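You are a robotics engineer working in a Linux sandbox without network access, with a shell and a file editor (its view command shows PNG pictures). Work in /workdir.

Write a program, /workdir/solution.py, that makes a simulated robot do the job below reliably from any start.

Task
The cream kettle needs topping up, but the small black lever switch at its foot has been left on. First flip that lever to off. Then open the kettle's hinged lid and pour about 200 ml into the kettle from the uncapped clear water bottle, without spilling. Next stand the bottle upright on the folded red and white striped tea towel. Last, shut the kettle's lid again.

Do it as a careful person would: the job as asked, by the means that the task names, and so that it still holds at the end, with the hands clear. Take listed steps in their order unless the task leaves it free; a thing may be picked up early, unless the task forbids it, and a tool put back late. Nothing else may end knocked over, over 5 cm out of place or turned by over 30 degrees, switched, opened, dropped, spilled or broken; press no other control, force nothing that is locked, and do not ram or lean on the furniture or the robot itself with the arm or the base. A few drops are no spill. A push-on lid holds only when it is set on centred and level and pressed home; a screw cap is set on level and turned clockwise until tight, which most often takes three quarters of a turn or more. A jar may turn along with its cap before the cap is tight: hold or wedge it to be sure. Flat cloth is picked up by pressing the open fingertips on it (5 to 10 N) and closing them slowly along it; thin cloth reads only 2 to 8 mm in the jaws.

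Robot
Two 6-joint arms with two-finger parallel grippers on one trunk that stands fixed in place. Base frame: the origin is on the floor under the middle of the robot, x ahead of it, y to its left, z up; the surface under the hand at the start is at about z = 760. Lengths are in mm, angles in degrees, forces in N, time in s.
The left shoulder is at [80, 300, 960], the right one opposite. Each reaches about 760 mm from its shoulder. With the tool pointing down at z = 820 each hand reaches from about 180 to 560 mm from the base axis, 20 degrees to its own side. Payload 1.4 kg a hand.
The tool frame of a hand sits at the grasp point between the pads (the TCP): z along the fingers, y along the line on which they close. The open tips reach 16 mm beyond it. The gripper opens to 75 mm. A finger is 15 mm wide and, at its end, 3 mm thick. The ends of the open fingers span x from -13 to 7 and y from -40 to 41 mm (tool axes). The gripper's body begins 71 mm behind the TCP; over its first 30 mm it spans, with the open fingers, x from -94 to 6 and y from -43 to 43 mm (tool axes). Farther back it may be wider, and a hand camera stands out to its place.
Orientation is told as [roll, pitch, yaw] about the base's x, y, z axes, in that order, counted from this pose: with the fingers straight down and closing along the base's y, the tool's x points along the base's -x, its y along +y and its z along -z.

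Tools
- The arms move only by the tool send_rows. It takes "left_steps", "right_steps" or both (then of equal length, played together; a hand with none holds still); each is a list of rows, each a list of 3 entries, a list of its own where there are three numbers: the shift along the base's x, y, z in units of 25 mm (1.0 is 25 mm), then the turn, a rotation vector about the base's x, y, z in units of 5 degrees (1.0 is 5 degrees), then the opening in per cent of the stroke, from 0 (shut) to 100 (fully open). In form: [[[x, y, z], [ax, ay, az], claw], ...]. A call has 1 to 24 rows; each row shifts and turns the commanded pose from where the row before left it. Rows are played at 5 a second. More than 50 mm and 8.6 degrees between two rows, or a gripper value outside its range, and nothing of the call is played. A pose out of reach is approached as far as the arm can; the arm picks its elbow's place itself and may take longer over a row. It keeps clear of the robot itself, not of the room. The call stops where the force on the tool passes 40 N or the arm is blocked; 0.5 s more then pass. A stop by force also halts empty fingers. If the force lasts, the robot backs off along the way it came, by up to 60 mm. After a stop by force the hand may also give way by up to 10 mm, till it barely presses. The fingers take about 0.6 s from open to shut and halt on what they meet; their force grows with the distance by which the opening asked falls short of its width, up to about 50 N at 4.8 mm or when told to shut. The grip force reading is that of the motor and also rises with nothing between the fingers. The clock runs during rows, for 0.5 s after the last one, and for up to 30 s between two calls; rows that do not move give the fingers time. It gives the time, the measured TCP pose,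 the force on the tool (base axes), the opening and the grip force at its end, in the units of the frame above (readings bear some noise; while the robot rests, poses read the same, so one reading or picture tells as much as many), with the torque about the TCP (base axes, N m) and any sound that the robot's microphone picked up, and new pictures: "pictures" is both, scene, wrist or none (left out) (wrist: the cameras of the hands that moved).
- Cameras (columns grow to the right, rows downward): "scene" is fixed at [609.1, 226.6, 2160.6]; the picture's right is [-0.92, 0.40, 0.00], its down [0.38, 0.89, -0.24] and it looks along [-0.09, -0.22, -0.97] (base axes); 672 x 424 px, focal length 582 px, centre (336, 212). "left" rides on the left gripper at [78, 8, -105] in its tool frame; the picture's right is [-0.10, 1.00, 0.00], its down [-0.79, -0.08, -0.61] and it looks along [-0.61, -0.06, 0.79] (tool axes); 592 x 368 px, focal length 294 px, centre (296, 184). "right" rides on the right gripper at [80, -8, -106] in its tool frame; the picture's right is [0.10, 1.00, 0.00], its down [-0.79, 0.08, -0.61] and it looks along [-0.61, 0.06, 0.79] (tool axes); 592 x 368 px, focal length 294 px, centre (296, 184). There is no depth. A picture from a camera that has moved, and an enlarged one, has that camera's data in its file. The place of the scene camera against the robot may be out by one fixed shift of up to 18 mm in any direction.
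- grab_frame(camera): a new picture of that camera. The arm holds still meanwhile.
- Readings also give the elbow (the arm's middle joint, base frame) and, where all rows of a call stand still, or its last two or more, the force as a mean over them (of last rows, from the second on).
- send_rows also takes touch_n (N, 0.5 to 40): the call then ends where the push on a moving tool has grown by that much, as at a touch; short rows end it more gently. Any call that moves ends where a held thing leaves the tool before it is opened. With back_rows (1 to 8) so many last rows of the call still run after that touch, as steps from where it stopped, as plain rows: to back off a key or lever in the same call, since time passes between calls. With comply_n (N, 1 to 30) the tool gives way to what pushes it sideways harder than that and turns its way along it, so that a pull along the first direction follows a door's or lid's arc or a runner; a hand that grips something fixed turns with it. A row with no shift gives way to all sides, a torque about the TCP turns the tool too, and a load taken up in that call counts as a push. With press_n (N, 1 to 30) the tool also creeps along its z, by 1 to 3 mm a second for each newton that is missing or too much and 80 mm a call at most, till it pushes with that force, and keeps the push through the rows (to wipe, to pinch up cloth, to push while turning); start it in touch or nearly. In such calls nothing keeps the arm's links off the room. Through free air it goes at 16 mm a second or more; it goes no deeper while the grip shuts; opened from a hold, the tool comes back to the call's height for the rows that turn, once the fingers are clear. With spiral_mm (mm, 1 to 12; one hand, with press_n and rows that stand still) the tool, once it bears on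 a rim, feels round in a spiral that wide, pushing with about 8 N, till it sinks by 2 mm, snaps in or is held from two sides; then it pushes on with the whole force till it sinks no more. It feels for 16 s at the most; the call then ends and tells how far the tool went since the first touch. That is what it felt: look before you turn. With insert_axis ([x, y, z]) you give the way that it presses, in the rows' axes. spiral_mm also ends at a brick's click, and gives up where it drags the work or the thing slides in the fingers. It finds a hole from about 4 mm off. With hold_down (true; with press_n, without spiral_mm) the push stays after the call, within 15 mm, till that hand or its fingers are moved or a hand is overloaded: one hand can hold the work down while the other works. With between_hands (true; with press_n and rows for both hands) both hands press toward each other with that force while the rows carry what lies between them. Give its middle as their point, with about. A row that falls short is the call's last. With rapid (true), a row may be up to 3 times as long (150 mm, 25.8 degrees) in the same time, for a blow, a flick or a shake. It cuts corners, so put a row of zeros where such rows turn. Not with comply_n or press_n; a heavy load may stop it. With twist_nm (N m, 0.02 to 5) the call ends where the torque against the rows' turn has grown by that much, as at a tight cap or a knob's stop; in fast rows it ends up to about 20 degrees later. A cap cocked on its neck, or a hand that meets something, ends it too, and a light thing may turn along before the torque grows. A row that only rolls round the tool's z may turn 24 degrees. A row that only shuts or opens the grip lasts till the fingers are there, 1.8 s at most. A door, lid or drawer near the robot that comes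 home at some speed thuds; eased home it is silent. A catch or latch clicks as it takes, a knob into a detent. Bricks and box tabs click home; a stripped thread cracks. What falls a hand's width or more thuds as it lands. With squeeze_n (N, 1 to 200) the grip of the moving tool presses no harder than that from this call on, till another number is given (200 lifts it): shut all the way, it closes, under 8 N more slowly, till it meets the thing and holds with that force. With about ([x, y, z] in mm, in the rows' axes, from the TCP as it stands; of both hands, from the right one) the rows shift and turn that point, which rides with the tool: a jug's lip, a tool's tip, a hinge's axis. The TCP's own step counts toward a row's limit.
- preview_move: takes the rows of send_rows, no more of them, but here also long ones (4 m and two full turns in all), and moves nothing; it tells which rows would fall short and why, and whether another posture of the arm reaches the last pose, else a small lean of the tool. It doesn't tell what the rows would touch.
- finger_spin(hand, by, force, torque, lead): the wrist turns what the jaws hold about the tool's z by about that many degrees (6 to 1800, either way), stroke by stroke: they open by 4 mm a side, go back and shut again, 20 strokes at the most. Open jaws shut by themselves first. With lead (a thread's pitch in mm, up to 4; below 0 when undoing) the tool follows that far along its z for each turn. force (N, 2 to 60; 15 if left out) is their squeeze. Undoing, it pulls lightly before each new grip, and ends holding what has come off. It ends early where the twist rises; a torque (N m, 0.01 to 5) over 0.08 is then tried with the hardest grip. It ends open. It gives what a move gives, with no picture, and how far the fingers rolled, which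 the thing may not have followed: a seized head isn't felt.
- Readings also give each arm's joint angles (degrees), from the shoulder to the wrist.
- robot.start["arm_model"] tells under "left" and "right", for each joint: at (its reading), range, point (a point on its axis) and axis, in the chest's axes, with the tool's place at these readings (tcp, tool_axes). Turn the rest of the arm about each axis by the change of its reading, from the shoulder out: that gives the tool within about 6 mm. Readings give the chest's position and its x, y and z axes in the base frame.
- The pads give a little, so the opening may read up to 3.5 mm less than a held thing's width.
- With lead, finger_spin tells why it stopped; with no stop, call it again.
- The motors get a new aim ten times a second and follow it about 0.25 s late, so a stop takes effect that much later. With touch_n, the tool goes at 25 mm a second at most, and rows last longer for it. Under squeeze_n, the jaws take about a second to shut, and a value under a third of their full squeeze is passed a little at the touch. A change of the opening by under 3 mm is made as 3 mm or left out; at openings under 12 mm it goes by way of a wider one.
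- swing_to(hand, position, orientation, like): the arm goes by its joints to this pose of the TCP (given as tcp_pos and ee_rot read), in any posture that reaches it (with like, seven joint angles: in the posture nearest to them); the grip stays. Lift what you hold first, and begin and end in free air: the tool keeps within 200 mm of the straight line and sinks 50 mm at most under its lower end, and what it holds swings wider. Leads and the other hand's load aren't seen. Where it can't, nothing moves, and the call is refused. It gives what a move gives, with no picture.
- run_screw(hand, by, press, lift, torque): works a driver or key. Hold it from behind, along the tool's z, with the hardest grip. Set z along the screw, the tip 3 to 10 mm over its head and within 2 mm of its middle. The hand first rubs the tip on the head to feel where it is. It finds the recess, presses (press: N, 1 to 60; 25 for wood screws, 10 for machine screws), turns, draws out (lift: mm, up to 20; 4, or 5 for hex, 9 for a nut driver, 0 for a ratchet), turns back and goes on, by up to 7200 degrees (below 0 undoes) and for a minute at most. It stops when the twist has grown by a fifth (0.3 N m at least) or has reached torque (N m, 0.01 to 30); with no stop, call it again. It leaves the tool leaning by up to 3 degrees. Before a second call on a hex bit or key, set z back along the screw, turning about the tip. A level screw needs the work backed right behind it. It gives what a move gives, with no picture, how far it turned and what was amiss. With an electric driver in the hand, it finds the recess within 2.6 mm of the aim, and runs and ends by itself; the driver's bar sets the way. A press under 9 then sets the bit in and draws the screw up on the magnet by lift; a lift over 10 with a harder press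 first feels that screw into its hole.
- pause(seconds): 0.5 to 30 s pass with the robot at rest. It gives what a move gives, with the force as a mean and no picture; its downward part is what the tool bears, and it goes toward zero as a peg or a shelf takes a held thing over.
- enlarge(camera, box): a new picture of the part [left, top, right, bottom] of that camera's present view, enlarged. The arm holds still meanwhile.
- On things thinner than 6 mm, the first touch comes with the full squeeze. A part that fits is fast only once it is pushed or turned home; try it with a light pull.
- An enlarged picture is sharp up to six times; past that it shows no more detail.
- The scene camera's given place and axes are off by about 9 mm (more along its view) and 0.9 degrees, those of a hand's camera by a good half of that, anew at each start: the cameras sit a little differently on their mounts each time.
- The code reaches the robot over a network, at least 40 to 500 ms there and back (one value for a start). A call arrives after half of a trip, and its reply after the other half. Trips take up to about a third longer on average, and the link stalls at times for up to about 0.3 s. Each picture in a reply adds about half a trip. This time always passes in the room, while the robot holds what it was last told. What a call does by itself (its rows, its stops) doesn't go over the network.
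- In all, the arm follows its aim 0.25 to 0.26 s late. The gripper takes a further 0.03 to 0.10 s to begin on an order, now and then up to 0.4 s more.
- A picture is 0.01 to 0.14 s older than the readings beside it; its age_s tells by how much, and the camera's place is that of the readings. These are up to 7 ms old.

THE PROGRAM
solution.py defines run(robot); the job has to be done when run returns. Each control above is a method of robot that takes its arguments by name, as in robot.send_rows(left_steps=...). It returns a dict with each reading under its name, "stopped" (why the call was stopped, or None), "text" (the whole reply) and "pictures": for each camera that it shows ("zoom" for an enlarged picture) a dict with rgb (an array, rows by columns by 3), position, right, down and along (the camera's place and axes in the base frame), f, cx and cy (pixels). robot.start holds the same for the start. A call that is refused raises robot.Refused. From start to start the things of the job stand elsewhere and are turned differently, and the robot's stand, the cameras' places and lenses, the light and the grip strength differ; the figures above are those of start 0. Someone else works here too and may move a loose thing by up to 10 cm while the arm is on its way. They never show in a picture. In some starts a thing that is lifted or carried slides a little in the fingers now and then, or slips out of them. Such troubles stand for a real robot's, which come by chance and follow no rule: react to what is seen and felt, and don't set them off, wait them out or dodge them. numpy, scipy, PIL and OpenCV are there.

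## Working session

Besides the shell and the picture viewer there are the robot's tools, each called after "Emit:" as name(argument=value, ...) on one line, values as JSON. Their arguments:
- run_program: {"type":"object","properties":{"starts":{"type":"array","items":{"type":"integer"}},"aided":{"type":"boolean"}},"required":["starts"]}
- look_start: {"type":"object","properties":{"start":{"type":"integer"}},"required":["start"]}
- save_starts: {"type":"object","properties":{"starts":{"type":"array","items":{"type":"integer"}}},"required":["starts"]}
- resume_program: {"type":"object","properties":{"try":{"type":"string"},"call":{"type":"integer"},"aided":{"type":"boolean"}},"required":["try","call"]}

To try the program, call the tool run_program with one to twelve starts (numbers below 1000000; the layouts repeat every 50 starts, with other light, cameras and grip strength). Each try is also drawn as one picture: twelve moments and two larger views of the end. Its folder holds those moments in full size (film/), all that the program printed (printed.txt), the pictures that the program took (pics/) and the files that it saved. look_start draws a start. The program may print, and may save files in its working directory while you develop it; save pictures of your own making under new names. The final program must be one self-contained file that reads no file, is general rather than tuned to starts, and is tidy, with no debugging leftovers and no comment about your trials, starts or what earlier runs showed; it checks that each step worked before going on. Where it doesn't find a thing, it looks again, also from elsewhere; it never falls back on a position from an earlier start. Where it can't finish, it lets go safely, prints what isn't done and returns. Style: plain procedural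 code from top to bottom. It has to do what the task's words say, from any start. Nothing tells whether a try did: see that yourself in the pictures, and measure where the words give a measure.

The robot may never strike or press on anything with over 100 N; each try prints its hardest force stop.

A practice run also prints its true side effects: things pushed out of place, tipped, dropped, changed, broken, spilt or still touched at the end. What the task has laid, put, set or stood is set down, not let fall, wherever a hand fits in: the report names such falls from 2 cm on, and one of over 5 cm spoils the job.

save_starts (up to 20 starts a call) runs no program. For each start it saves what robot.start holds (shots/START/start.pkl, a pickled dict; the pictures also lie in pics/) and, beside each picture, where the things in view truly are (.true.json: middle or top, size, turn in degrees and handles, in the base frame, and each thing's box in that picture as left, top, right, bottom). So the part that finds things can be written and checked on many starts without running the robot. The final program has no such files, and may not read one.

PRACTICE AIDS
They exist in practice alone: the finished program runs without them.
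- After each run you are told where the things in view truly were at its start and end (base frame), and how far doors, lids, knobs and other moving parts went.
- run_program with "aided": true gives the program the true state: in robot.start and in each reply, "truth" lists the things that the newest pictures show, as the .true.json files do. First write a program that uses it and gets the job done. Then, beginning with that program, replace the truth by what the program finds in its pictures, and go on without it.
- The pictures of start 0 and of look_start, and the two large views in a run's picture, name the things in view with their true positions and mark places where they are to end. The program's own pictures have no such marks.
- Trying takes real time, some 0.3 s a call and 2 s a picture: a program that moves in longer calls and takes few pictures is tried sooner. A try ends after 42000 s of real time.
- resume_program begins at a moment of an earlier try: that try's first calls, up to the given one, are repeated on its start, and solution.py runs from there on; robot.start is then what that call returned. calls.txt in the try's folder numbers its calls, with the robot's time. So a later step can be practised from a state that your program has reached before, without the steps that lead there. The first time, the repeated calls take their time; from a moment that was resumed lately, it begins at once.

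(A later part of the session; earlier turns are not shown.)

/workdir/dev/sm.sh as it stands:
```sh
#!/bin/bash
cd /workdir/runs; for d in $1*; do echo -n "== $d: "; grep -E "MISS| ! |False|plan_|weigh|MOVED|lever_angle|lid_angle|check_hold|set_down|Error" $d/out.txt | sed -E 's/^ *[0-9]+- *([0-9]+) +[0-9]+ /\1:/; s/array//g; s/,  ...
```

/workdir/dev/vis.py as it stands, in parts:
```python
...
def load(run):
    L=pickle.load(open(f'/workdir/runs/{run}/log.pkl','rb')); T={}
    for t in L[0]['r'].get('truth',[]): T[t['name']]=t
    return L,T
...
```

Emit:
run_program(starts=[67,94,95,83,86,88])

```text
start 67: the program ran to its end; ended at 914 s after 356 calls; force stops 0; side effects: none; picture: runs/044_start67/film.png
truly, at the start (base frame, mm): kettle switch middle [615.0, 28.0, 789.0], turned to 14.0 degrees (shut 0.0, open 14.0); kettle lid middle [646.0, 132.0, 975.0], turned to -0.0 degrees (shut 0.0, open 82.0); water bottle middle [284.0, 148.0, 866.0], turned 157.0 degrees; kettle middle [666.0, 112.0, 874.0], turned -45.0 degrees; folded tea towel middle [513.0, -127.0, 768.0], turned -7.0 degrees; creased handkerchief middle [439.0, 435.0, 777.0], its own corners [[241.0, 432.0, 778.0], [426.0, 250.0, 780.0], [618.0, 434.0, 777.0], [432.0, 615.0, 781.0]], 100% lying open; table ironing board middle [435.0, 435.0, 768.0], turned -45.0 degrees; lid middle [636.0, -212.0, 766.0], turned -45.0 degrees; lid middle [707.0, -354.0, 913.0], turned -45.0 degrees; kettle base middle [643.0, 134.0, 771.0], turned -45.0 degrees; coffee jar middle [707.0, -354.0, 841.0], turned -45.0 degrees; kettle cord middle [758.0, 250.0, 791.0]; dial middle [764.0, -226.0, 808.0], turned to 0.0 degrees (shut 0.0, open 355.0); kitchen timer middle [764.0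, -226.0, 777.0], turned -45.0 degrees; grey lead plug middle [215.0, 621.0, 763.0], turned 158.0 degrees; teaspoon middle [643.0, -21.0, 767.0], turned -33.0 degrees
truly, at the end (base frame, mm): kettle switch middle [620.0, 26.0, 798.0], turned to 0.0 degrees (shut 0.0, open 14.0); kettle lid middle [649.0, 132.0, 975.0], turned to -0.0 degrees (shut 0.0, open 82.0); water bottle middle [497.0, -124.0, 883.0], turned -177.0 degrees; kettle middle [669.0, 113.0, 874.0], turned -43.0 degrees; folded tea towel middle [513.0, -127.0, 768.0], turned -7.0 degrees; creased handkerchief middle [439.0, 435.0, 777.0], its own corners [[241.0, 432.0, 778.0], [426.0, 250.0, 780.0], [618.0, 434.0, 777.0], [432.0, 615.0, 781.0]], 100% lying open; table ironing board middle [435.0, 435.0, 768.0], turned -45.0 degrees; mobile phone middle [106.0, 566.0, 765.0], turned 121.0 degrees
truly, parts that move: kettle switch turns from 0 (shut) to 14 (open) degrees: 14 at the start, -0 to 14 on the way, 0 at the end; kettle lid turns from 0 (shut) to 82 (open) degrees: -0 at the start, -0 to 82 on the way, -0 at the end; dial turns from 0 (shut) to 355 (open) degrees: 0 at the start, 0 to 0 on the way, 0 at the end; spray bottle trigger turns from 0 (shut) to 20 (open) degrees: -0 at the start, -0 to -0 on the way, -0 at the end; desk fan speed dial turns from 0 (shut) to 120 (open) degrees: 0 at the start, 0 to 0 on the way, 0 at the end; desk fan vanes turns from 0 (shut) to 180 (open) degrees: 0 at the start, 0 to 0 on the way, 0 at the end
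Done; about 202 ml were poured.

start 94: the program ran to its end; ended at 954 s after 426 calls; force stops 0; side effects: none; picture: runs/044_start94/film.png
truly, at the start (base frame, mm): kettle switch middle [685.0, -43.0, 789.0], turned to 14.0 degrees (shut 0.0, open 14.0); kettle lid middle [717.0, 62.0, 975.0], turned to -0.0 degrees (shut 0.0, open 82.0); water bottle middle [327.0, 53.0, 866.0], turned 3.0 degrees; kettle middle [736.0, 41.0, 874.0], turned -45.0 degrees; folded tea towel middle [479.0, -142.0, 768.0], turned -128.0 degrees; creased handkerchief middle [510.0, 364.0, 777.0], its own corners [[312.0, 361.0, 778.0], [496.0, 179.0, 780.0], [688.0, 363.0, 777.0], [503.0, 545.0, 781.0]], 100% lying open; table ironing board middle [506.0, 364.0, 768.0], turned -45.0 degrees; lid middle [707.0, -283.0, 766.0], turned -45.0 degrees; iron heat dial middle [583.0, 640.0, 853.0], turned to 0.0 degrees (shut 0.0, open 270.0); iron middle [573.0, 650.0, 850.0], turned -45.0 degrees; coffee jar middle [778.0, -424.0, 841.0], turned -45.0 degrees; teaspoon middle [714.0, -92.0, 767.0], turned -33.0 degrees; silicone iron rest middle [573.0, 651.0, 767.0], turned -45.0 degrees; kettle base middle [714.0, 64.0, 771.0], turned -45.0 degrees; iron cord middle [792.0, 439.0, 777.0]; dial middle [834.0, -297.0, 808.0], turned to 0.0 degrees (shut 0.0, open 355.0)
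truly, at the end (base frame, mm): kettle switch middle [718.0, -52.0, 798.0], turned to 0.0 degrees (shut 0.0, open 14.0); kettle lid middle [764.0, 33.0, 1032.0], turned to 82.0 degrees (shut 0.0, open 82.0); water bottle middle [478.0, -142.0, 883.0], turned 32.0 degrees; kettle middle [745.0, 43.0, 874.0], turned -30.0 degrees; folded tea towel middle [479.0, -142.0, 768.0], turned -127.0 degrees; creased handkerchief middle [510.0, 364.0, 777.0], its own corners [[312.0, 361.0, 778.0], [496.0, 179.0, 780.0], [688.0, 363.0, 777.0], [503.0, 545.0, 781.0]], 100% lying open; table ironing board middle [506.0, 364.0, 768.0], turned -45.0 degrees
truly, parts that move: kettle switch turns from 0 (shut) to 14 (open) degrees: 14 at the start, -0 to 14 on the way, 0 at the end; kettle lid turns from 0 (shut) to 82 (open) degrees: -0 at the start, -0 to 82 on the way, 82 at the end; iron heat dial turns from 0 (shut) to 270 (open) degrees: 0 at the start, 0 to 0 on the way, 0 at the end; dial turns from 0 (shut) to 355 (open) degrees: 0 at the start, 0 to 0 on the way, 0 at the end; spray bottle trigger turns from 0 (shut) to 20 (open) degrees: -0 at the start, -0 to -0 on the way, -0 at the end; desk fan vanes turns from 0 (shut) to 180 (open) degrees: 0 at the start, 0 to 0 on the way, 0 at the end; desk fan speed dial turns from 0 (shut) to 120 (open) degrees: 0 at the start, 0 to 0 on the way, 0 at the end
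Stopped: the lid does not latch. Not done: shut the lid.

start 95: the program ran to its end; ended at 636 s after 306 calls; force stops 0; side effects: none; picture: runs/044_start95/film.png
truly, at the start (base frame, mm): kettle switch middle [685.0, -43.0, 789.0], turned to 14.0 degrees (shut 0.0, open 14.0); kettle lid middle [717.0, 62.0, 975.0], turned to -0.0 degrees (shut 0.0, open 82.0); water bottle middle [354.0, -28.0, 866.0], turned -179.0 degrees; kettle middle [736.0, 41.0, 874.0], turned -45.0 degrees; folded tea towel middle [493.0, -165.0, 768.0], turned -53.0 degrees; creased handkerchief middle [510.0, 364.0, 777.0], its own corners [[312.0, 361.0, 778.0], [496.0, 179.0, 780.0], [688.0, 363.0, 777.0], [503.0, 545.0, 781.0]], 100% lying open; table ironing board middle [506.0, 364.0, 768.0], turned -45.0 degrees; lid middle [707.0, -283.0, 766.0], turned -45.0 degrees; iron middle [573.0, 650.0, 850.0], turned -45.0 degrees; lid middle [778.0, -424.0, 913.0], turned -45.0 degrees; coffee jar middle [778.0, -424.0, 841.0], turned -45.0 degrees; silicone iron rest middle [573.0, 651.0, 767.0], turned -45.0 degrees; teaspoon middle [714.0, -92.0, 767.0], turned -33.0 degrees; kettle base middle [714.0, 64.0, 771.0], turned -45.0 degrees; iron cord middle [792.0, 439.0, 777.0]; dial middle [834.0, -297.0, 808.0], turned to 0.0 degrees (shut 0.0, open 355.0)
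truly, at the end (base frame, mm): kettle switch middle [687.0, -43.0, 798.0], turned to 0.0 degrees (shut 0.0, open 14.0); kettle lid middle [712.0, 64.0, 978.0], turned to 2.9 degrees (shut 0.0, open 82.0); water bottle middle [354.0, -28.0, 866.0], turned -179.0 degrees; kettle middle [733.0, 45.0, 874.0], turned -41.0 degrees; folded tea towel middle [493.0, -165.0, 768.0], turned -53.0 degrees; creased handkerchief middle [510.0, 364.0, 777.0], its own corners [[312.0, 361.0, 778.0], [496.0, 179.0, 780.0], [688.0, 363.0, 777.0], [503.0, 545.0, 781.0]], 100% lying open; table ironing board middle [506.0, 364.0, 768.0], turned -45.0 degrees
truly, parts that move: kettle switch turns from 0 (shut) to 14 (open) degrees: 14 at the start, -0 to 14 on the way, 0 at the end; kettle lid turns from 0 (shut) to 82 (open) degrees: -0 at the start, -0 to 7.2 on the way, 2.9 at the end; dial turns from 0 (shut) to 355 (open) degrees: 0 at the start, 0 to 0 on the way, 0 at the end; spray bottle trigger turns from 0 (shut) to 20 (open) degrees: -0 at the start, -0 to -0 on the way, -0 at the end; desk fan vanes turns from 0 (shut) to 180 (open) degrees: 0 at the start, 0 to 0 on the way, 0 at the end; desk fan speed dial turns from 0 (shut) to 120 (open) degrees: 0 at the start, 0 to 0 on the way, 0 at the end
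Stopped: the lid does not stay open. Not done: open the lid; pour the water; stand the bottle on the towel; shut the lid.

start 83: the program ran to its end; ended at 768 s after 313 calls; force stops 0; side effects: none; picture: runs/044_start83/film.png
truly, at the start (base frame, mm): kettle switch middle [554.0, -65.0, 789.0], turned to 14.0 degrees (shut 0.0, open 14.0); kettle lid middle [651.0, -13.0, 975.0], turned to -0.0 degrees (shut 0.0, open 82.0); water bottle middle [421.0, 238.0, 866.0], turned 122.0 degrees; kettle middle [650.0, -41.0, 874.0], turned -90.0 degrees; folded tea towel middle [344.0, -10.0, 768.0], turned -155.0 degrees; lid middle [350.0, -400.0, 913.0], turned -90.0 degrees; coffee jar middle [350.0, -400.0, 841.0], turned -90.0 degrees; dial middle [480.0, -350.0, 808.0], turned to 0.0 degrees (shut 0.0, open 355.0); lid middle [400.0, -250.0, 766.0], turned -90.0 degrees; kitchen timer middle [480.0, -350.0, 777.0], turned -90.0 degrees; teaspoon middle [540.0, -120.0, 767.0], turned -78.0 degrees; sponge middle [590.0, -410.0, 776.0]; spray bottle middle [720.0, -410.0, 895.0], turned -80.0 degrees; kettle base middle [650.0, -10.0, 771.0], turned -90.0 degrees; creased handkerchief middle [718.0, 347.0, 777.0], its own corners [[576.0, 485.0, 778.0], [578.0, 226.0, 780.0], [843.0, 220.0, 777.0], [841.0, 479.0, 781.0]], 100% lying open; table ironing board middle [715.0, 350.0, 768.0], turned -90.0 degrees
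truly, at the end (base frame, mm): kettle switch middle [551.0, -60.0, 798.0], turned to 0.0 degrees (shut 0.0, open 14.0); kettle lid middle [650.0, -11.0, 975.0], turned to -0.0 degrees (shut 0.0, open 82.0); water bottle middle [345.0, -19.0, 883.0], turned 141.0 degrees; kettle middle [649.0, -39.0, 874.0], turned -92.0 degrees; folded tea towel middle [344.0, -10.0, 768.0], turned -155.0 degrees; lid middle [350.0, -400.0, 913.0], turned -90.0 degrees; coffee jar middle [350.0, -400.0, 841.0], turned -90.0 degrees; lid middle [400.0, -250.0, 766.0], turned -90.0 degrees; dial middle [480.0, -350.0, 808.0], turned to 0.0 degrees (shut 0.0, open 355.0); kitchen timer middle [480.0, -350.0, 777.0], turned -90.0 degrees; teaspoon middle [540.0, -120.0, 767.0], turned -78.0 degrees; sponge middle [590.0, -410.0, 776.0]
truly, parts that move: kettle switch turns from 0 (shut) to 14 (open) degrees: 14 at the start, -0 to 14 on the way, 0 at the end; kettle lid turns from 0 (shut) to 82 (open) degrees: -0 at the start, -0 to 82 on the way, -0 at the end; dial turns from 0 (shut) to 355 (open) degrees: 0 at the start, 0 to 0 on the way, 0 at the end; spray bottle trigger turns from 0 (shut) to 20 (open) degrees: -0 at the start, -0 to -0 on the way, -0 at the end; desk fan speed dial turns from 0 (shut) to 120 (open) degrees: 0 at the start, 0 to 0 on the way, 0 at the end; desk fan vanes turns from 0 (shut) to 180 (open) degrees: 0 at the start, 0 to 0 on the way, 0 at the end
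Done; about 212 ml were poured.

start 86: the program ran to its end; ended at 776 s after 328 calls; force stops 0; side effects: none; picture: runs/044_start86/film.png
truly, at the start (base frame, mm): kettle switch middle [604.0, -165.0, 789.0], turned to 14.0 degrees (shut 0.0, open 14.0); kettle lid middle [701.0, -113.0, 975.0], turned to -0.0 degrees (shut 0.0, open 82.0); water bottle middle [539.0, 119.0, 866.0], turned -55.0 degrees; kettle middle [700.0, -141.0, 874.0], turned -90.0 degrees; folded tea towel middle [369.0, -169.0, 768.0], turned 6.0 degrees; lid middle [450.0, -350.0, 766.0], turned -90.0 degrees; lid middle [400.0, -500.0, 913.0], turned -90.0 degrees; coffee jar middle [400.0, -500.0, 841.0], turned -90.0 degrees; dial middle [530.0, -450.0, 808.0], turned to 0.0 degrees (shut 0.0, open 355.0); kitchen timer middle [530.0, -450.0, 777.0], turned -90.0 degrees; teaspoon middle [590.0, -220.0, 767.0], turned -78.0 degrees; sponge middle [640.0, -510.0, 776.0]; kettle base middle [700.0, -110.0, 771.0], turned -90.0 degrees; mobile phone middle [625.0, 575.0, 765.0], turned 76.0 degrees; table ironing board middle [765.0, 250.0, 768.0], turned -90.0 degrees; creased handkerchief middle [768.0, 247.0, 777.0], its own corners [[626.0, 385.0, 778.0], [628.0, 126.0, 780.0], [893.0, 120.0, 777.0], [891.0, 379.0, 781.0]], 100% lying open
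truly, at the end (base frame, mm): kettle switch middle [605.0, -163.0, 798.0], turned to 0.0 degrees (shut 0.0, open 14.0); kettle lid middle [703.0, -112.0, 975.0], turned to -0.0 degrees (shut 0.0, open 82.0); water bottle middle [363.0, -183.0, 883.0], turned -41.0 degrees; kettle middle [702.0, -140.0, 874.0], turned -91.0 degrees; folded tea towel middle [369.0, -169.0, 768.0], turned 6.0 degrees; lid middle [400.0, -500.0, 913.0], turned -90.0 degrees; coffee jar middle [400.0, -500.0, 841.0], turned -90.0 degrees; lid middle [450.0, -350.0, 766.0], turned -90.0 degrees; dial middle [530.0, -450.0, 808.0], turned to 0.0 degrees (shut 0.0, open 355.0); kitchen timer middle [530.0, -450.0, 777.0], turned -90.0 degrees; teaspoon middle [590.0, -220.0, 767.0], turned -78.0 degrees
truly, parts that move: kettle switch turns from 0 (shut) to 14 (open) degrees: 14 at the start, -0 to 14 on the way, 0 at the end; kettle lid turns from 0 (shut) to 82 (open) degrees: -0 at the start, -0 to 82 on the way, -0 at the end; dial turns from 0 (shut) to 355 (open) degrees: 0 at the start, 0 to 0 on the way, 0 at the end; spray bottle trigger turns from 0 (shut) to 20 (open) degrees: -0 at the start, -0 to -0 on the way, -0 at the end; desk fan speed dial turns from 0 (shut) to 120 (open) degrees: 0 at the start, 0 to 0 on the way, 0 at the end; desk fan vanes turns from 0 (shut) to 180 (open) degrees: 0 at the start, 0 to 0 on the way, 0 at the end
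Done; about 204 ml were poured.

start 88: the program ran to its end; ended at 821 s after 315 calls; force stops 0; side effects: none; picture: runs/044_start88/film.png
truly, at the start (base frame, mm): kettle switch middle [554.0, -115.0, 789.0], turned to 14.0 degrees (shut 0.0, open 14.0); kettle lid middle [651.0, -63.0, 975.0], turned to -0.0 degrees (shut 0.0, open 82.0); water bottle middle [413.0, 151.0, 866.0], turned -43.0 degrees; kettle middle [650.0, -91.0, 874.0], turned -90.0 degrees; folded tea towel middle [357.0, -108.0, 768.0], turned -41.0 degrees; lid middle [400.0, -300.0, 766.0], turned -90.0 degrees; dial middle [480.0, -400.0, 808.0], turned to 0.0 degrees (shut 0.0, open 355.0); lid middle [350.0, -450.0, 913.0], turned -90.0 degrees; coffee jar middle [350.0, -450.0, 841.0], turned -90.0 degrees; kitchen timer middle [480.0, -400.0, 777.0], turned -90.0 degrees; teaspoon middle [540.0, -170.0, 767.0], turned -78.0 degrees; sponge middle [590.0, -460.0, 776.0]; creased handkerchief middle [718.0, 297.0, 777.0], its own corners [[576.0, 435.0, 778.0], [578.0, 176.0, 780.0], [843.0, 170.0, 777.0], [841.0, 429.0, 781.0]], 100% lying open; table ironing board middle [715.0, 300.0, 768.0], turned -90.0 degrees; spray bottle trigger middle [714.0, -424.0, 985.0], turned to -0.0 degrees (shut 0.0, open 20.0); spray bottle middle [720.0, -460.0, 895.0], turned -80.0 degrees
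truly, at the end (base frame, mm): kettle switch middle [553.0, -111.0, 798.0], turned to 0.0 degrees (shut 0.0, open 14.0); kettle lid middle [651.0, -61.0, 975.0], turned to -0.0 degrees (shut 0.0, open 82.0); water bottle middle [352.0, -122.0, 883.0], turned -25.0 degrees; kettle middle [650.0, -89.0, 874.0], turned -91.0 degrees; folded tea towel middle [357.0, -108.0, 768.0], turned -40.0 degrees; lid middle [350.0, -450.0, 913.0], turned -90.0 degrees; coffee jar middle [350.0, -450.0, 841.0], turned -90.0 degrees; lid middle [400.0, -300.0, 766.0], turned -90.0 degrees; dial middle [480.0, -400.0, 808.0], turned to 0.0 degrees (shut 0.0, open 355.0); kitchen timer middle [480.0, -400.0, 777.0], turned -90.0 degrees; teaspoon middle [540.0, -170.0, 767.0], turned -78.0 degrees
truly, parts that move: kettle switch turns from 0 (shut) to 14 (open) degrees: 14 at the start, -0 to 14 on the way, 0 at the end; kettle lid turns from 0 (shut) to 82 (open) degrees: -0 at the start, -0 to 82 on the way, -0 at the end; dial turns from 0 (shut) to 355 (open) degrees: 0 at the start, 0 to 0 on the way, 0 at the end; spray bottle trigger turns from 0 (shut) to 20 (open) degrees: -0 at the start, -0 to -0 on the way, -0 at the end; desk fan speed dial turns from 0 (shut) to 120 (open) degrees: 0 at the start, 0 to 0 on the way, 0 at the end; desk fan vanes turns from 0 (shut) to 180 (open) degrees: 0 at the start, 0 to 0 on the way, 0 at the end
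Done; about 189 ml were poured.
```

```bash
cd /workdir/dev && ./sm.sh 044; grep BEFORE /workdir/runs/044*/out.txt; sed -n '/switch_off/,$p' /workdir/runs/044_start95/out.txt | cut -c1-200 | head -90
```

```text
== 044_start67: A15.0 89:hookr click A1.0 116:lidr-85 138:lidl180 150:lidr-90 A80.0 183:bottlel W17 h72,58.2 h74,57.6 W471 h73,57.6 W298 h74,56.8 W269 h74,56.8 h77,56.4 284:SD A80.0 300:lidr-90 A0.0 329:lidr-85 click A0.0 

== 044_start83: A15.0 90:hookr click A0.0 122:lidr-80 A80.0 163:bottler W29 h86,57.7 h84,57.7 W469 h85,57.7 W291 h86,56.8 W257 h86,56.7 h86,56.7 262:SD A80.0 280:lidr-80 click A0.0 

== 044_start86: A16.0 112:hookr click A1.0 140:lidr-80 A80.0 180:bottler W5 h78,56.4 h78,56.4 W458 h78,56.4 W283 h86,55.4 W253 h86,55.4 h89,55.4 284:SD A80.0 299:lidr-90 click A0.0 

== 044_start88: A15.0 107:hookr click A1.0 135:lidr-80 A80.0 178:bottler W24 h85,56.8 h74,56.8 W460 h74,56.8 W271 h75,56.6 h81,56.6 261:SD A76.0 281:lidr-100 click A0.0 

== 044_start94: A15.0 111:hookr click A0.0 136:lidr-90 162:lidl-160 174:lidr-80 A80.0 208:bottlel W21 h86,57.0 h85,57.0 W453 h86,57.0 W246 h86,56.6 h86,56.6 288:SD A80.0 304:lidr-105 315:grip_lid (False, 3.5) A80.0 328:lidr-95 338:grip_lid (False, 3.5) A80.0 351:lidr-90 361:grip_lid (False, 3.5) A80.0 374:lidr-90 384:grip_lid (False, 3.5) A80.0 397:lidr-90 413:grip_lid (False, 3.2) A80.0 

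== 044_start95: A13.0 126:hookr click A0.0 157:lidr-95 A0.0 198:lidr-95 A0.0 239:lidr-95 251:reach MISS [-0.6  0.6 -5.9] 251:grip_lid (False, 42.1) A0.0 265:lidr-95 A0.0 

/workdir/runs/044_start67/out.txt:BEFORE 15.0
/workdir/runs/044_start83/out.txt:BEFORE 15.0
/workdir/runs/044_start86/out.txt:BEFORE 16.0
/workdir/runs/044_start88/out.txt:BEFORE 15.0
/workdir/runs/044_start94/out.txt:BEFORE 15.0
/workdir/runs/044_start95/out.txt:BEFORE 13.0
121-152   342 switch_off =====
152-157   350 find bottle [354.3 -27.8 760. ] true None
157-157   350 plan_lid ('right', -95, array([5, 0, 6]), 14.0)
157-159   355 sight_kettle right [ 15.  44. 100. -40.  38.  64.] 
166-167   370 set_fingers (21.9, 55.9)
159-167   370 grip_lid (True, 21.9)
167-167   370 lid_held_at (array([0.6, 0.6]), 21.9)
168-168   372 lid_held_at (array([0.8, 0.9]), 21.9)
169-169   374 lid_held_at (array([1.8, 4.2]), 21.9)
170-170   376 lid_held_at (array([2.2, 5.4]), 21.9)
171-171   378 lid_held_at (array([2.4, 6.3]), 21.6)
172-172   379 lid_held_at (array([3. , 6.1]), 21.1)
173-173   381 lid_held_at (array([2.9, 6.2]), 20.8)
174-174   383 lid_held_at (array([2.8, 6.1]), 20.5)
175-175   384 lid_held_at (array([3.3, 6.3]), 20.5)
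176-176   386 lid_held_at (array([3.5, 6.5]), 20.5)
177-177   387 lid_held_at (array([3.3, 6.6]), 20.5)
178-178   388 lid_held_at (array([3.4, 6.9]), 20.2)
179-179   390 lid_held_at (array([3.6, 7. ]), 20.2)
180-180   391 lid_held_at (array([4.1, 7.5]), 20.2)
181-181   392 lid_held_at (array([4.4, 7.8]), 20.2)
191-192   420 lid_angle ('right', 0.0, None, '')
193-198   431 find bottle [353.7 -27.9 760. ] true None
198-198   431 plan_lid ('right', -95, array([5, 0, 6]), 14.0)
198-200   436 sight_kettle right [ 15.  45.  99. -40.  39.  64.] 
207-208   452 set_fingers (22.1, 56.3)
200-208   452 grip_lid (True, 22.1)
208-208   452 lid_held_at (array([ 0.9, -0.4]), 22.1)
209-209   453 lid_held_at (array([1.5, 1.4]), 22.1)
210-210   455 lid_held_at (array([1.4, 3.1]), 21.9)
211-211   457 lid_held_at (array([1.9, 5.4]), 21.9)
212-212   459 lid_held_at (array([2.5, 6.4]), 21.6)
213-213   460 lid_held_at (array([3. , 6.4]), 21.3)
214-214   462 lid_held_at (array([3.1, 6. ]), 20.8)
215-215   464 lid_held_at (array([3.1, 6. ]), 20.5)
216-216   465 lid_held_at (array([3.6, 6.2]), 20.5)
217-217   467 lid_held_at (array([3.9, 6.4]), 20.5)
218-218   468 lid_held_at (array([3.9, 6.6]), 20.5)
219-219   469 lid_held_at (array([4.5, 7.2]), 20.5)
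220-220   471 lid_held_at (array([4.8, 7.3]), 20.5)
221-221   472 lid_held_at (array([5.4, 7.8]), 20.2)
222-222   474 lid_held_at (array([5.7, 7.8]), 20.2)
232-233   501 lid_angle ('right', 0.0, None, '')
234-239   512 find bottle [354.4 -27.7 760. ] true None
239-239   512 plan_lid ('right', -95, array([5, 0, 6]), 14.0)
239-241   517 sight_kettle right [ 15.  45.  99. -39.  39.  64.] 
246-251   534 reach MISS [-0.6  0.6 -5.9]
241-251   534 grip_lid (False, 42.1)
258-259   549 lid_angle ('right', 0.0, None, '')
260-265   560 find bottle [354.1 -28.9 760. ] true None
265-265   560 plan_lid ('right', -95, array([6, 0, 6]), 14.0)
265-267   565 sight_kettle right [ 17.  33.  94.  -4.  28. -18.] 
275-276   580 set_fingers (21.9, 55.8)
267-276   580 grip_lid (True, 21.9)
276-276   580 lid_held_at (array([ 2.6, -0.7]), 21.9)
277-277   582 lid_held_at (array([2.1, 0.7]), 21.9)
278-278   583 lid_held_at (array([1.5, 2.1]), 21.9)
279-279   585 lid_held_at (array([2.5, 3.9]), 21.6)
280-280   587 lid_held_at (array([3.3, 4.2]), 21.3)
281-281   588 lid_held_at (array([3.9, 4.2]), 21.1)
282-282   590 lid_held_at (array([3.9, 4. ]), 20.8)
283-283   592 lid_held_at (array([8.9, 5.7]), 20.8)
284-284   593 lid_held_at (array([9.6, 5.5]), 20.8)
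285-285   595 lid_held_at (array([9.8, 6.3]), 20.8)
286-286   596 lid_held_at (array([9.9, 5.7]), 20.8)
287-287   598 lid_held_at (array([10.2,  7. ]), 20.8)
288-288   599 lid_held_at (array([10.4,  7.1]), 20.8)
289-289   600 lid_held_at (array([11.2,  8.6]), 20.8)
290-290   602 lid_held_at (array([11.1,  9.1]), 20.8)
300-301   629 lid_angle ('right', 0.0, None, '')
calls 306 real 875 cpu 37
```

```bash
cd /workdir/dev && sed -n '/switch_off/,/open_lid/p;/stand_bottle/,$p' /workdir/runs/044_start94/out.txt | cut -c1-200 | head -90
```

```text
107-132   312 switch_off =====
132-136   321 find bottle [333.8  51.6 760. ] true None
136-136   321 plan_lid ('right', -90, array([5, 0, 6]), 14.0)
136-138   326 sight_kettle right [ 14.  45.  98. -40.  40.  60.] 
148-149   346 set_fingers (22.7, 54.9)
138-149   346 grip_lid (True, 22.7)
149-149   346 lid_held_at (array([-0.8,  1.1]), 22.7)
150-150   347 lid_held_at (array([2.3, 3.2]), 22.7)
151-151   349 lid_held_at (array([6. , 5.5]), 22.7)
158-162   373 find bottle [331.7  50.5 760. ] true None
162-162   373 plan_lid ('left', -160, array([ 1,  0, -4]), 24.0)
162-165   379 sight_kettle left [-30.  34.  93.  -0.  23. -17.] 
171-172   392 set_fingers (22.4, 54.8)
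165-172   392 grip_lid (True, 22.4)
174-174   399 lid_held_at (array([22.8, -1.2]), 22.4)
172-174   399 swing_lid (True, 24.0, np.float64(22.8))
174-174   399 plan_lid ('right', -80, array([0., 0., 0.]), 82.0)
174-178   410 sight_kettle right [ 10.  32. 135. -68.  28. -83.] 
186-187   424 set_fingers (10.6, 54.5)
178-187   424 grip_lid (True, 10.6)
193-193   441 lid_held_at (array([42.2, -2. ]), 10.6)
195-195   451 lid_held_at (array([83.1, -1.8]), 10.6)
192-195   451 swing_lid (True, 83.0, np.float64(82.0))
202-203   467 lid_angle ('right', 80.0, None, '')
132-204   471 open_lid =====
275-296   678 stand_bottle =====
298-299   681 lid_angle ('right', 80.0, None, '')
300-304   694 find bottle [ 475.9 -147.1  777. ] true None
304-304   694 plan_lid ('right', -105, array([0., 0., 0.]), 14.0)
304-307   700 sight_kettle right [15. 40. 62. 32. 36. 54.] 
314-315   717 set_fingers (3.5, 55.0)
307-315   717 grip_lid (False, 3.5)
322-323   732 lid_angle ('right', 80.0, None, '')
324-328   744 find bottle [ 476.7 -146.7  777. ] true None
328-328   744 plan_lid ('right', -95, array([0., 0., 0.]), 30.0)
328-332   753 sight_kettle right [ 28.  33.  79.  15.  -1. -93.] 
337-338   767 set_fingers (3.5, 55.1)
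332-338   767 grip_lid (False, 3.5)
345-346   783 lid_angle ('right', 80.0, None, '')
347-351   795 find bottle [ 476.7 -146.9  777. ] true None
351-351   795 plan_lid ('right', -90, array([0., 0., 0.]), 30.0)
351-355   804 sight_kettle right [ 29.  33.  80.  14.  -1. -93.] 
360-361   817 set_fingers (3.5, 55.3)
355-361   817 grip_lid (False, 3.5)
368-369   834 lid_angle ('right', 80.0, None, '')
370-374   846 find bottle [ 475.8 -148.2  777. ] true None
374-374   846 plan_lid ('right', -90, array([0., 0., 0.]), 42.0)
374-377   852 sight_kettle right [15. 40. 62. 31. 37. 54.] 
383-384   869 set_fingers (3.5, 54.8)
377-384   869 grip_lid (False, 3.5)
391-392   886 lid_angle ('right', 80.0, None, '')
393-397   899 find bottle [ 475.4 -148.5  777. ] true None
397-397   899 plan_lid ('right', -90, array([0., 0., 0.]), 42.0)
397-400   904 sight_kettle right [15. 40. 63. 31. 37. 54.] 
412-413   930 set_fingers (3.2, 55.0)
400-413   930 grip_lid (False, 3.2)
420-421   946 lid_angle ('right', 80.0, None, '')
calls 426 real 2011 cpu 57
```

```bash
cd /workdir/dev && export OMP_NUM_THREADS=1 && cat t92.py; python3 - <<'E'
import pickle
log=pickle.load(open('/workdir/runs/044_start95/log.pkl','rb'))
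for n in list(range(165,185))+list(range(244,253))+list(range(274,293)):
    name,kw,r=log[n]; h='right'
    if h+'_tcp_pos' in r: print(n,r[h+'_tcp_pos'],r[h+'_joint angles'],r[h+'_finger_gap'],r[h+'_ft_force'],r[h+'_wrist_torque'],'OOR' if 'out of reach' in r['text'] else '')
E
```

```text
from dv import *
for d in sorted(sum([glob.glob('/workdir/runs/'+p+'*') for p in sys.argv[1:]],[])):
    try: L=pickle.load(open(d+'/log.pkl','rb')); S=pickle.load(open(d+'/snaps.pkl','rb')); a=S['open_lid'][0]
    except Exception: continue
    job=pickle.loads(S['open_lid'][1]); rows=[]
    for n in range(a,min(a+90,len(L))):
        name,kw,r=L[n]
        if name!='send_rows': continue
        hand=[h for h in SIDES if h+'_steps' in kw][0]; g=r[hand+'_finger_gap']
        if kw[hand+'_steps'][-1][2]==0 and 15<g<28:
            Q=np.array(r[hand+'_wrist_torque'])@job['kettle'][1]; F=np.array(r[hand+'_ft_force'])@job['kettle'][1]
            rows.append(f"{Q[1]:.2f}"+('C' if 'click' in r['text'] else '')); gf=r[hand+'_finger_force']
        elif rows:
            print(d[15:].replace('_start','-'),f"g{gf:.0f}",' '.join(rows[1:])); break
165 [674.3, 51.5, 1013.0] [25.7, 53.1, 0.0, 68.6, -35.6, 72.6, 1.1] 41.9 [-5.0, -1.7, 0.9] [-0.01, 0.0, -0.01] 
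166 [701.1, 74.5, 1010.6] [26.6, 63.5, 0.0, 49.6, -27.5, 73.4, 1.1] 41.9 [-9.4, -6.7, -0.1] [0.04, -0.06, 0.03] 
167 [701.0, 75.6, 1010.8] [26.7, 63.5, 0.0, 49.3, -26.9, 73.7, 1.1] 21.9 [-3.1, -0.8, 0.5] [-0.03, -0.04, -0.12] 
168 [700.6, 75.6, 1012.3] [26.7, 63.4, 0.0, 49.3, -26.8, 73.7, 1.5] 21.9 [-0.9, 0.7, -1.2] [-0.44, -0.42, -0.09] 
169 [700.6, 76.3, 1013.4] [26.5, 63.6, 0.0, 48.1, -25.4, 73.6, 5.3] 21.9 [0.3, -0.2, -0.7] [-0.48, -0.42, -0.09] 
170 [699.3, 76.2, 1014.0] [26.2, 63.7, 0.0, 48.0, -25.4, 73.3, 9.9] 21.9 [-2.9, -2.5, -0.4] [-0.39, -0.3, -0.05] 
171 [698.2, 76.7, 1014.8] [26.0, 63.7, 0.0, 47.7, -24.9, 72.8, 14.0] 21.6 [-11.5, -6.6, -3.6] [-0.23, -0.46, 0.03] 
172 [698.4, 76.6, 1015.4] [25.7, 64.1, 0.0, 46.4, -23.5, 72.6, 17.6] 21.1 [-4.3, -3.1, -1.7] [-0.27, -0.48, 0.04] 
173 [698.3, 77.0, 1015.3] [25.5, 64.6, 0.0, 45.3, -22.4, 72.3, 21.1] 20.8 [-3.1, -1.9, -2.4] [-0.24, -0.6, 0.16] 
174 [698.6, 77.8, 1015.1] [25.2, 65.3, 0.0, 44.0, -21.5, 72.1, 26.0] 20.5 [-12.2, -6.0, -2.0] [-0.28, -0.37, -0.26] 
175 [698.7, 77.9, 1015.7] [25.2, 65.4, 0.0, 44.0, -21.8, 72.2, 26.4] 20.5 [5.3, 1.2, -1.1] [-0.4, -0.06, -0.28] 
176 [698.7, 78.1, 1016.4] [25.2, 65.3, 0.0, 44.1, -22.1, 72.1, 26.8] 20.5 [3.3, 0.0, -1.9] [-0.25, -0.2, -0.19] 
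177 [698.3, 78.1, 1017.4] [25.2, 65.3, 0.0, 44.2, -22.3, 72.1, 26.9] 20.5 [7.8, 2.8, -3.1] [-0.31, -0.18, -0.26] 
178 [697.9, 78.0, 1017.6] [25.2, 65.2, 0.0, 44.4, -22.4, 72.0, 27.1] 20.2 [-5.5, -4.0, -4.5] [-0.13, -0.33, -0.13] 
179 [697.9, 78.0, 1018.0] [25.2, 65.2, 0.0, 44.3, -22.4, 71.9, 27.2] 20.2 [0.4, -0.4, -4.6] [-0.15, -0.32, -0.3] 
180 [697.8, 78.1, 1019.0] [25.2, 65.1, 0.0, 44.3, -22.4, 72.0, 27.2] 20.2 [1.7, -1.0, -6.0] [-0.07, -0.35, -0.17] 
181 [697.5, 78.1, 1019.3] [25.2, 65.0, 0.0, 44.4, -22.5, 71.9, 27.3] 20.2 [-4.5, -4.7, -8.2] [-0.16, -0.28, -0.2] 
182 [699.5, 75.8, 1013.3] [25.0, 65.6, 0.0, 44.4, -22.6, 72.1, 27.4] 20.2 [-3.7, -1.8, 0.0] [-0.04, 0.02, -0.15] 
183 [699.8, 77.0, 1018.7] [25.1, 65.6, 0.0, 44.4, -23.8, 72.0, 27.4] 42.1 [0.2, 0.7, 1.4] [-0.12, 0.11, -0.03] 
184 [699.8, 77.0, 1018.7] [25.1, 65.6, 0.0, 44.4, -23.8, 72.0, 27.4] 42.1 [0.0, 0.7, 0.3] [-0.15, 0.15, -0.04] 
244 [654.2, 35.9, 1029.4] [24.0, 47.2, 0.0, 77.6, -41.0, 67.9, 4.2] 42.1 [-7.2, -3.4, -0.6] [0.02, 0.0, 0.07] 
245 [669.0, 50.5, 1021.0] [24.8, 52.2, 0.0, 69.3, -36.5, 68.8, 4.1] 42.1 [-8.0, -3.6, 0.9] [0.08, -0.05, 0.04] 
246 [668.6, 51.6, 1017.1] [24.9, 52.5, 0.0, 69.3, -36.5, 68.8, 4.1] 42.1 [-3.1, -1.5, 2.0] [0.01, 0.09, 0.04] 
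247 [693.8, 74.9, 1015.4] [26.0, 62.1, 0.0, 51.7, -28.5, 70.2, 4.1] 42.1 [-8.1, -5.1, 0.4] [0.09, -0.04, 0.08] 
248 [695.5, 75.4, 1015.9] [26.0, 62.7, 0.0, 50.7, -28.6, 70.2, 3.8] 42.1 [-7.6, -3.3, 0.8] [0.0, -0.03, 0.0] 
249 [693.5, 75.6, 1006.5] [26.0, 62.7, 0.0, 52.0, -29.0, 70.0, 4.0] 42.1 [5.1, 2.1, 0.2] [-0.05, 0.08, 0.02] 
250 [693.6, 75.7, 1007.1] [26.0, 62.7, 0.0, 52.0, -29.1, 70.1, 4.0] 42.1 [-4.3, -2.4, -1.8] [0.01, -0.08, 0.02] 
251 [693.2, 76.1, 1007.4] [26.1, 62.6, 0.0, 51.8, -28.6, 70.1, 4.0] 42.1 [-0.9, -0.5, -2.1] [0.03, -0.07, 0.0] 
252 [693.4, 76.1, 1008.0] [26.1, 62.6, 0.0, 51.7, -28.5, 70.1, 4.0] 42.1 [-0.6, -0.1, -2.8] [0.0, -0.08, 0.02] 
274 [696.4, 78.6, 1008.9] [26.1, 64.0, 0.0, 45.3, -19.7, 69.8, 3.1] 42.1 [-11.9, -6.8, 0.6] [0.05, -0.09, 0.01] 
275 [697.1, 78.0, 1009.8] [26.1, 64.0, 0.0, 45.4, -20.0, 70.2, 3.1] 42.1 [4.4, 2.4, 0.8] [0.05, 0.0, 0.03] 
276 [696.9, 78.2, 1009.6] [26.2, 64.0, 0.0, 45.4, -20.0, 70.1, 3.1] 21.9 [1.3, 0.5, 0.3] [0.03, -0.07, -0.06] 
277 [695.8, 79.4, 1011.0] [26.2, 63.7, 0.0, 46.5, -21.9, 70.1, 3.5] 21.9 [11.1, 5.0, -0.5] [-0.1, 0.01, 0.16] 
278 [695.3, 79.0, 1010.5] [26.1, 63.7, 0.0, 46.5, -21.6, 69.7, 4.4] 21.9 [-7.5, -3.6, -2.4] [-0.39, -0.52, -0.09] 
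279 [695.0, 79.1, 1011.1] [25.8, 64.2, 0.0, 44.3, -18.9, 69.2, 8.6] 21.6 [-9.4, -4.8, -3.3] [-0.23, -0.47, -0.01] 
280 [694.3, 78.8, 1012.1] [25.4, 64.8, 0.0, 42.9, -17.8, 68.5, 13.1] 21.3 [-8.5, -5.4, -2.2] [-0.21, -0.4, 0.1] 
281 [694.6, 79.2, 1012.9] [25.1, 65.5, 0.0, 41.5, -17.0, 67.9, 16.5] 21.1 [-1.9, -0.7, -2.0] [-0.28, -0.44, 0.04] 
282 [694.4, 79.3, 1012.9] [24.8, 66.1, 0.0, 40.5, -16.5, 67.4, 19.8] 20.8 [1.3, -1.1, -1.9] [-0.3, -0.49, 0.1] 
283 [694.4, 78.3, 1020.1] [24.3, 66.9, 0.0, 38.3, -15.6, 66.5, 26.2] 20.8 [-1.9, -1.9, -1.6] [-0.15, 0.08, 0.12] 
284 [694.8, 78.0, 1021.0] [24.2, 66.9, 0.0, 38.3, -15.8, 66.5, 26.9] 20.8 [2.1, 0.2, -1.0] [-0.09, 0.05, 0.09] 
285 [694.5, 78.5, 1021.5] [24.2, 66.8, 0.0, 38.3, -16.0, 66.5, 27.1] 20.8 [-1.6, -1.9, -2.9] [-0.07, 0.11, 0.06] 
286 [694.8, 77.9, 1022.9] [24.2, 66.8, 0.0, 38.5, -16.4, 66.5, 27.6] 20.8 [8.5, 3.0, -2.3] [-0.11, 0.21, 0.07] 
287 [694.3, 78.8, 1023.8] [24.2, 66.7, 0.0, 38.5, -16.6, 66.4, 27.6] 20.8 [4.1, 0.5, -4.6] [0.08, 0.18, 0.01] 
288 [694.2, 78.7, 1024.1] [24.2, 66.7, 0.0, 38.6, -16.9, 66.4, 27.7] 20.8 [10.6, 1.6, -4.3] [0.06, 0.25, 0.05] 
289 [693.9, 79.6, 1024.7] [24.3, 66.7, 0.0, 38.6, -16.9, 66.3, 27.8] 20.8 [-6.9, -5.6, -6.0] [0.0, 0.14, -0.09] 
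290 [693.3, 79.8, 1026.0] [24.3, 66.7, 0.0, 38.6, -16.9, 66.3, 28.0] 20.8 [-0.3, -3.8, -6.3] [-0.02, 0.3, -0.07] 
291 [696.9, 75.6, 1018.6] [24.0, 67.0, 0.0, 39.1, -17.3, 66.8, 27.4] 20.8 [-1.3, 0.2, 0.7] [-0.07, 0.01, -0.04] 
292 [695.1, 77.4, 1019.4] [24.1, 67.0, 0.0, 39.0, -17.1, 66.3, 27.5] 41.6 [-1.7, -0.4, 0.7] [-0.02, -0.02, -0.01] 
```

View /workdir/runs/044_start95/film.png

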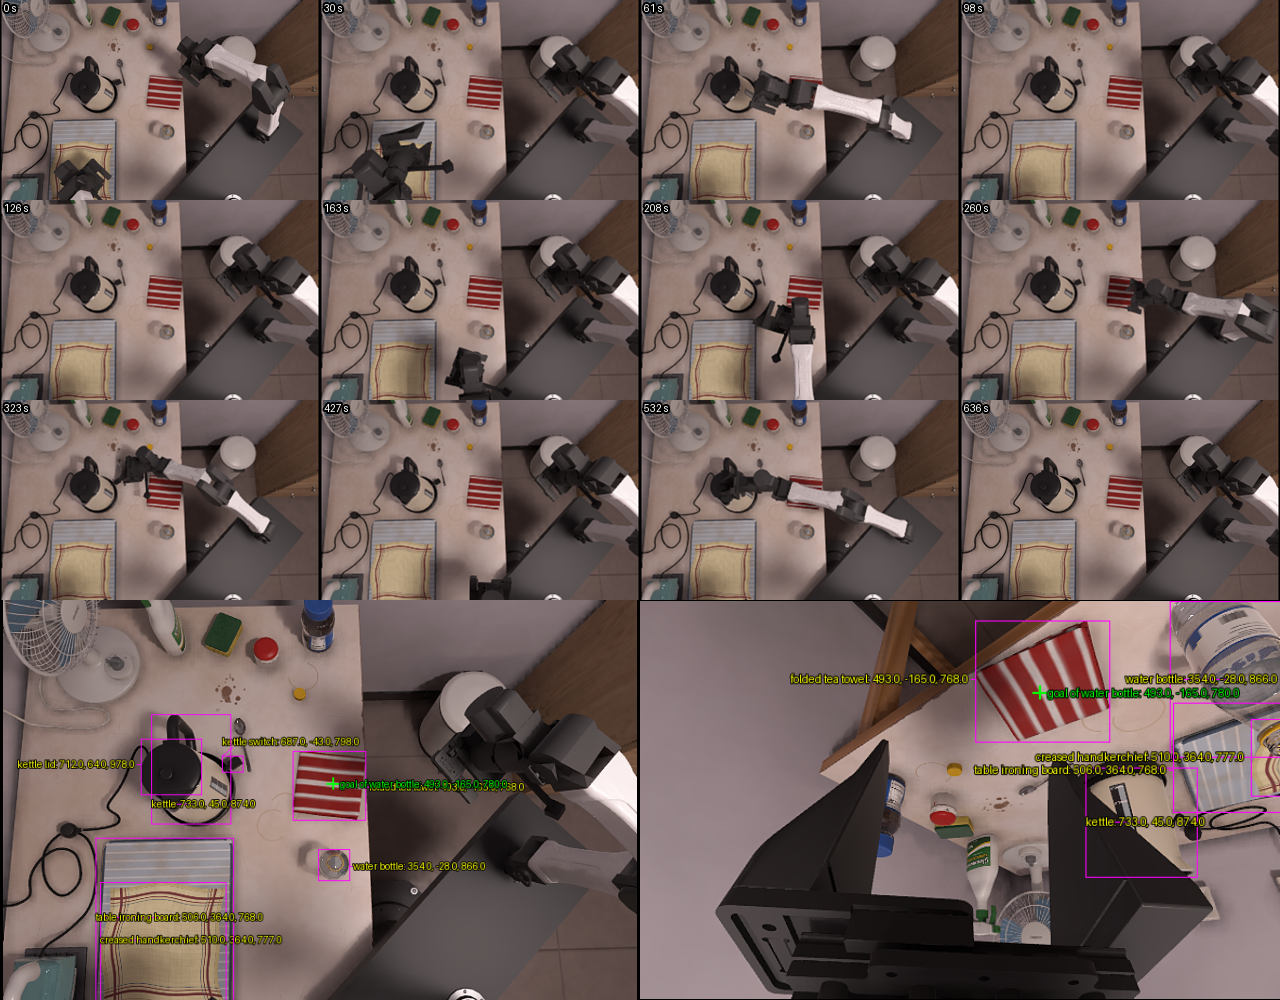

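```bash
cd /workdir/dev && export OMP_NUM_THREADS=1 && python3 t92.py 035 036 038 039 04; for d in /workdir/runs/035* /workdir/runs/036* /workdir/runs/039* /workdir/runs/04[0-4]*; do [ -f $d/out.txt ] && echo "$(basename $d) $(awk '/grip_lid/{c++} c==1&&/lid_held_at/' $d/out.txt | sed -E 's/.*\(\[ *([-0-9.]+) *, *([-0-9.]+) *\]\).*/\1,\2/' | tr '\n' ' ' | cut -c1-190)"; done
```

```text
35-14 g57 0.53 0.44 0.38 0.04
35-18 g57 0.54 0.76 0.81 0.79 0.39 0.05
35-23 g50 0.44 0.37 0.31 0.72 0.87 0.38 0.24
35-24 g59 0.58 0.47 0.43 0.06
35-5 g59 0.63 1.00 1.30 0.41 0.02
35-8 g52 0.61 0.38 0.43 0.17
36-27 g57 0.53 0.50 0.57 0.58 1.09 0.62 0.11
36-29 g58 0.70 0.97 1.27 0.76 0.95 1.47 0.66 0.24
36-30 g55 0.61 0.36 0.30 0.00
36-31 g55 0.54 0.42 0.34 0.06
36-40 g56 0.62 0.92 0.72 0.81 0.81 1.47 0.62 0.29
38-40 g34 0.41 0.30 0.32 0.54 0.58 1.26 1.63 1.56 1.57 1.41 0.43
39-40 g34 0.43 0.64 0.68 0.57 0.58 1.19 1.40 1.47 1.59 1.59 0.31 -0.00
40-40 g44 0.48 0.73 0.55 0.57 0.55 1.27 1.41 1.21 1.31 0.82 0.15
41-40 g31 0.31 0.43 0.45 0.38 0.61 1.26 1.23 1.42 1.18 1.26 1.34 1.34 0.12 0.06
42-40 g35 0.37 0.18 0.20 0.36 0.56 1.20 1.59 1.56 1.56 1.49 1.46 0.29 -0.04
43-25 g57 0.62 0.46 0.49 0.10
43-34 g53 0.70 0.97 0.80 0.81 1.08 0.84 0.45
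43-39 g58 0.60 0.91 0.76 0.95 0.88 0.77 0.29
43-48 g55 0.64 1.11 0.43 0.03
43-53 g54 0.51 0.66 0.82 0.57 0.76 0.82 0.28 0.11
43-82 g51 0.35 0.44 0.32 0.35 0.51 0.67 0.13 -0.03
44-67 g50 0.63 0.05 0.06 0.02
44-83 g58 0.48 0.39 0.38 0.70 0.40 -0.03
44-86 g52 0.50 0.26 0.29 0.03
44-88 g56 0.56 0.93 0.70 0.80 0.99 1.42 0.78 0.05
44-94 g55 0.02 0.07 -0.01
44-95 g56 0.61 0.64 0.49 0.49 0.53 0.60 0.46 0.32 0.32 0.35 0.33 0.34 0.30 0.31 0.01
035_start14 1.,1.1 1.6,1.9 5.2,2.6 9.3,5.1 23.1,2.6 81.4,1.8 
035_start18 0.9,0.1 1.6,0.9 2.,1.3 2.9,2.1 3.4,3.9 9.5,7. 23.1,2.8 82.,2.5 
035_start23 0.2,2.8 0.7,3.5 0.5,3.7 0.3,5.6 1.,6.7 1.6,6.7 7.4,8.2 21.4,3.9 80.9,2.1 
035_start24 1.3,-0.2 1.9,0.9 6.6,3.9 10.4,5. 23.6,1.8 82.4,2. 
035_start5 1.4,0.5 1.8,1.2 2.2,1.1 5.1,-1.2 11.5,5.1 23.,2.2 81.2,1.5 
035_start8 2.3,1.1 3.4,2.4 7.4,6.1 10.6,8. 24.,4.1 81.6,5. 
036_start25 
036_start27 0.7,0.8 0.5,1.2 1.,1.8 1.4,3. 1.2,3.8 1.4,3.9 8.8,6.6 21.2,1.9 80.6,1.8 
036_start29 0.8,0.9 0.9,1.5 0.7,3.4 2.4,2.3 2.,6.3 2.9,5.9 4.3,4.4 12.7,7.9 22.9,4.2 80.7,3.4 
036_start30 0.3,0.2 0.8,0.9 5.6,3.1 8.8,6.2 22.6,2.2 80.5,3.2 
036_start31 0.1,0.4 1.2,1.2 3.2,3.3 7.5,5.2 22.1,2.1 81.4,3.5 
036_start33 0.3,0. 0.9,1.2 5.8,3.9 8.9,5.2 22.7,2.4 82.5,3.1 
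036_start34 1.7,2. 1.5,3.9 2.3,3.4 3.,4.5 3.6,5.3 4.1,6.3 9.9,7.4 23.6,4.9 80.9,3.1 
036_start36 
036_start38 
036_start39 1.1,0.1 1.8,0.6 2.3,1.2 2.8,3.4 3.3,4.3 3.9,4.2 9.7,5.4 23.,2.1 81.4,2.5 
036_start40 -0.4,0.4 -0.1,1.2 0.8,1.7 1.1,4.2 1.4,4.5 2.3,4.8 4.,2.8 12.8,6.7 22.8,3. 81.8,3.3 
036_start48 0.,0.8 1.,2.1 1.2,2.7 6.7,5.3 23.6,2.3 82.3,3. 
039_start40 -0.2,0.7 0.5,1.8 1.,1.9 1.6,3.3 2.5,4.9 3.2,5. 3.6,5.1 4.9,4.7 5.3,5. 5.5,5.4 5.9,5.4 12.2,9. 
040_start40 -0.2,0.8 0.5,1.4 1.2,2.1 1.7,4.1 2.2,5. 3.2,5.1 3.9,4.5 5.3,3.9 6.6,3.9 7.6,3.4 13.8,6.1 
041_start40 0.1,0.6 0.8,2.1 1.1,2.7 1.8,4.1 2.6,4.8 3.3,4.8 4.,4.5 5.7,4. 6.2,4. 6.4,4.3 6.8,4.6 7.2,4.7 7.3,5.1 15.3,14.5 23.4,1.2 82.3,3. 
042_start40 0.6,0.6 1.4,1.6 1.8,2.7 2.4,3.4 2.7,4.3 3.5,4.2 3.8,4.7 5.2,4.7 5.4,4.7 5.9,4.6 6.2,4.7 6.6,5.1 14.2,9.9 22.6,1.8 81.7,2.8 
043_start25 0.2,0.4 0.5,0.3 5.7,2.5 9.3,3.7 23.9,2. 81.1,1.8 
043_start34 1.6,0.7 1.9,1.9 2.4,1.7 3.,3.1 3.7,4.2 4.1,4.1 9.9,5.6 23.2,2.6 82.,2.6 
043_start39 2.,0.1 1.9,2.1 1.8,3.2 2.7,3.9 3.4,4.8 4.1,4.9 10.7,5.5 24.4,2.1 83.7,2.5 
043_start48 0.6,0.5 1.3,1.5 2.,1.8 7.1,5.9 23.4,2.6 81.8,3.7 
043_start53 0.5,0.3 1.1,0.9 2.8,-1. 3.8,-1.2 3.1,1.9 4.,1.1 5.3,0. 11.4,2.7 23.9,1.3 82.3,1.3 
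043_start82 0.7,1.3 1.4,2.4 1.1,4.8 1.7,6.5 1.6,6.8 1.4,6.6 2.5,6.5 7.8,7.2 
044_start67 0.3,0.8 0.9,1.2 6.3,5.9 9.7,5.7 
044_start83 0.8,1. 1.3,1.8 1.9,2.6 2.3,3.8 3.,4.1 8.5,6.9 22.8,2.8 81.9,3.4 
044_start86 -0.,0.9 0.7,2.4 5.3,5.2 8.7,6. 21.7,2.1 79.7,1.7 
044_start88 1.,0.2 1.6,1.4 2.1,1.6 2.6,3.4 3.1,4.3 3.6,4.1 4.5,4.5 13.6,6.2 23.,2. 82.2,2.8 
044_start94 -0.8,1.1 2.3,3.2 6.,5.5 
044_start95 0.6,0.6 0.8,0.9 1.8,4.2 2.2,5.4 2.4,6.3 3.,6.1 2.9,6.2 2.8,6.1 3.3,6.3 3.5,6.5 3.3,6.6 3.4,6.9 3.6,7. 4.1,7.5 4.4,7.8 
```

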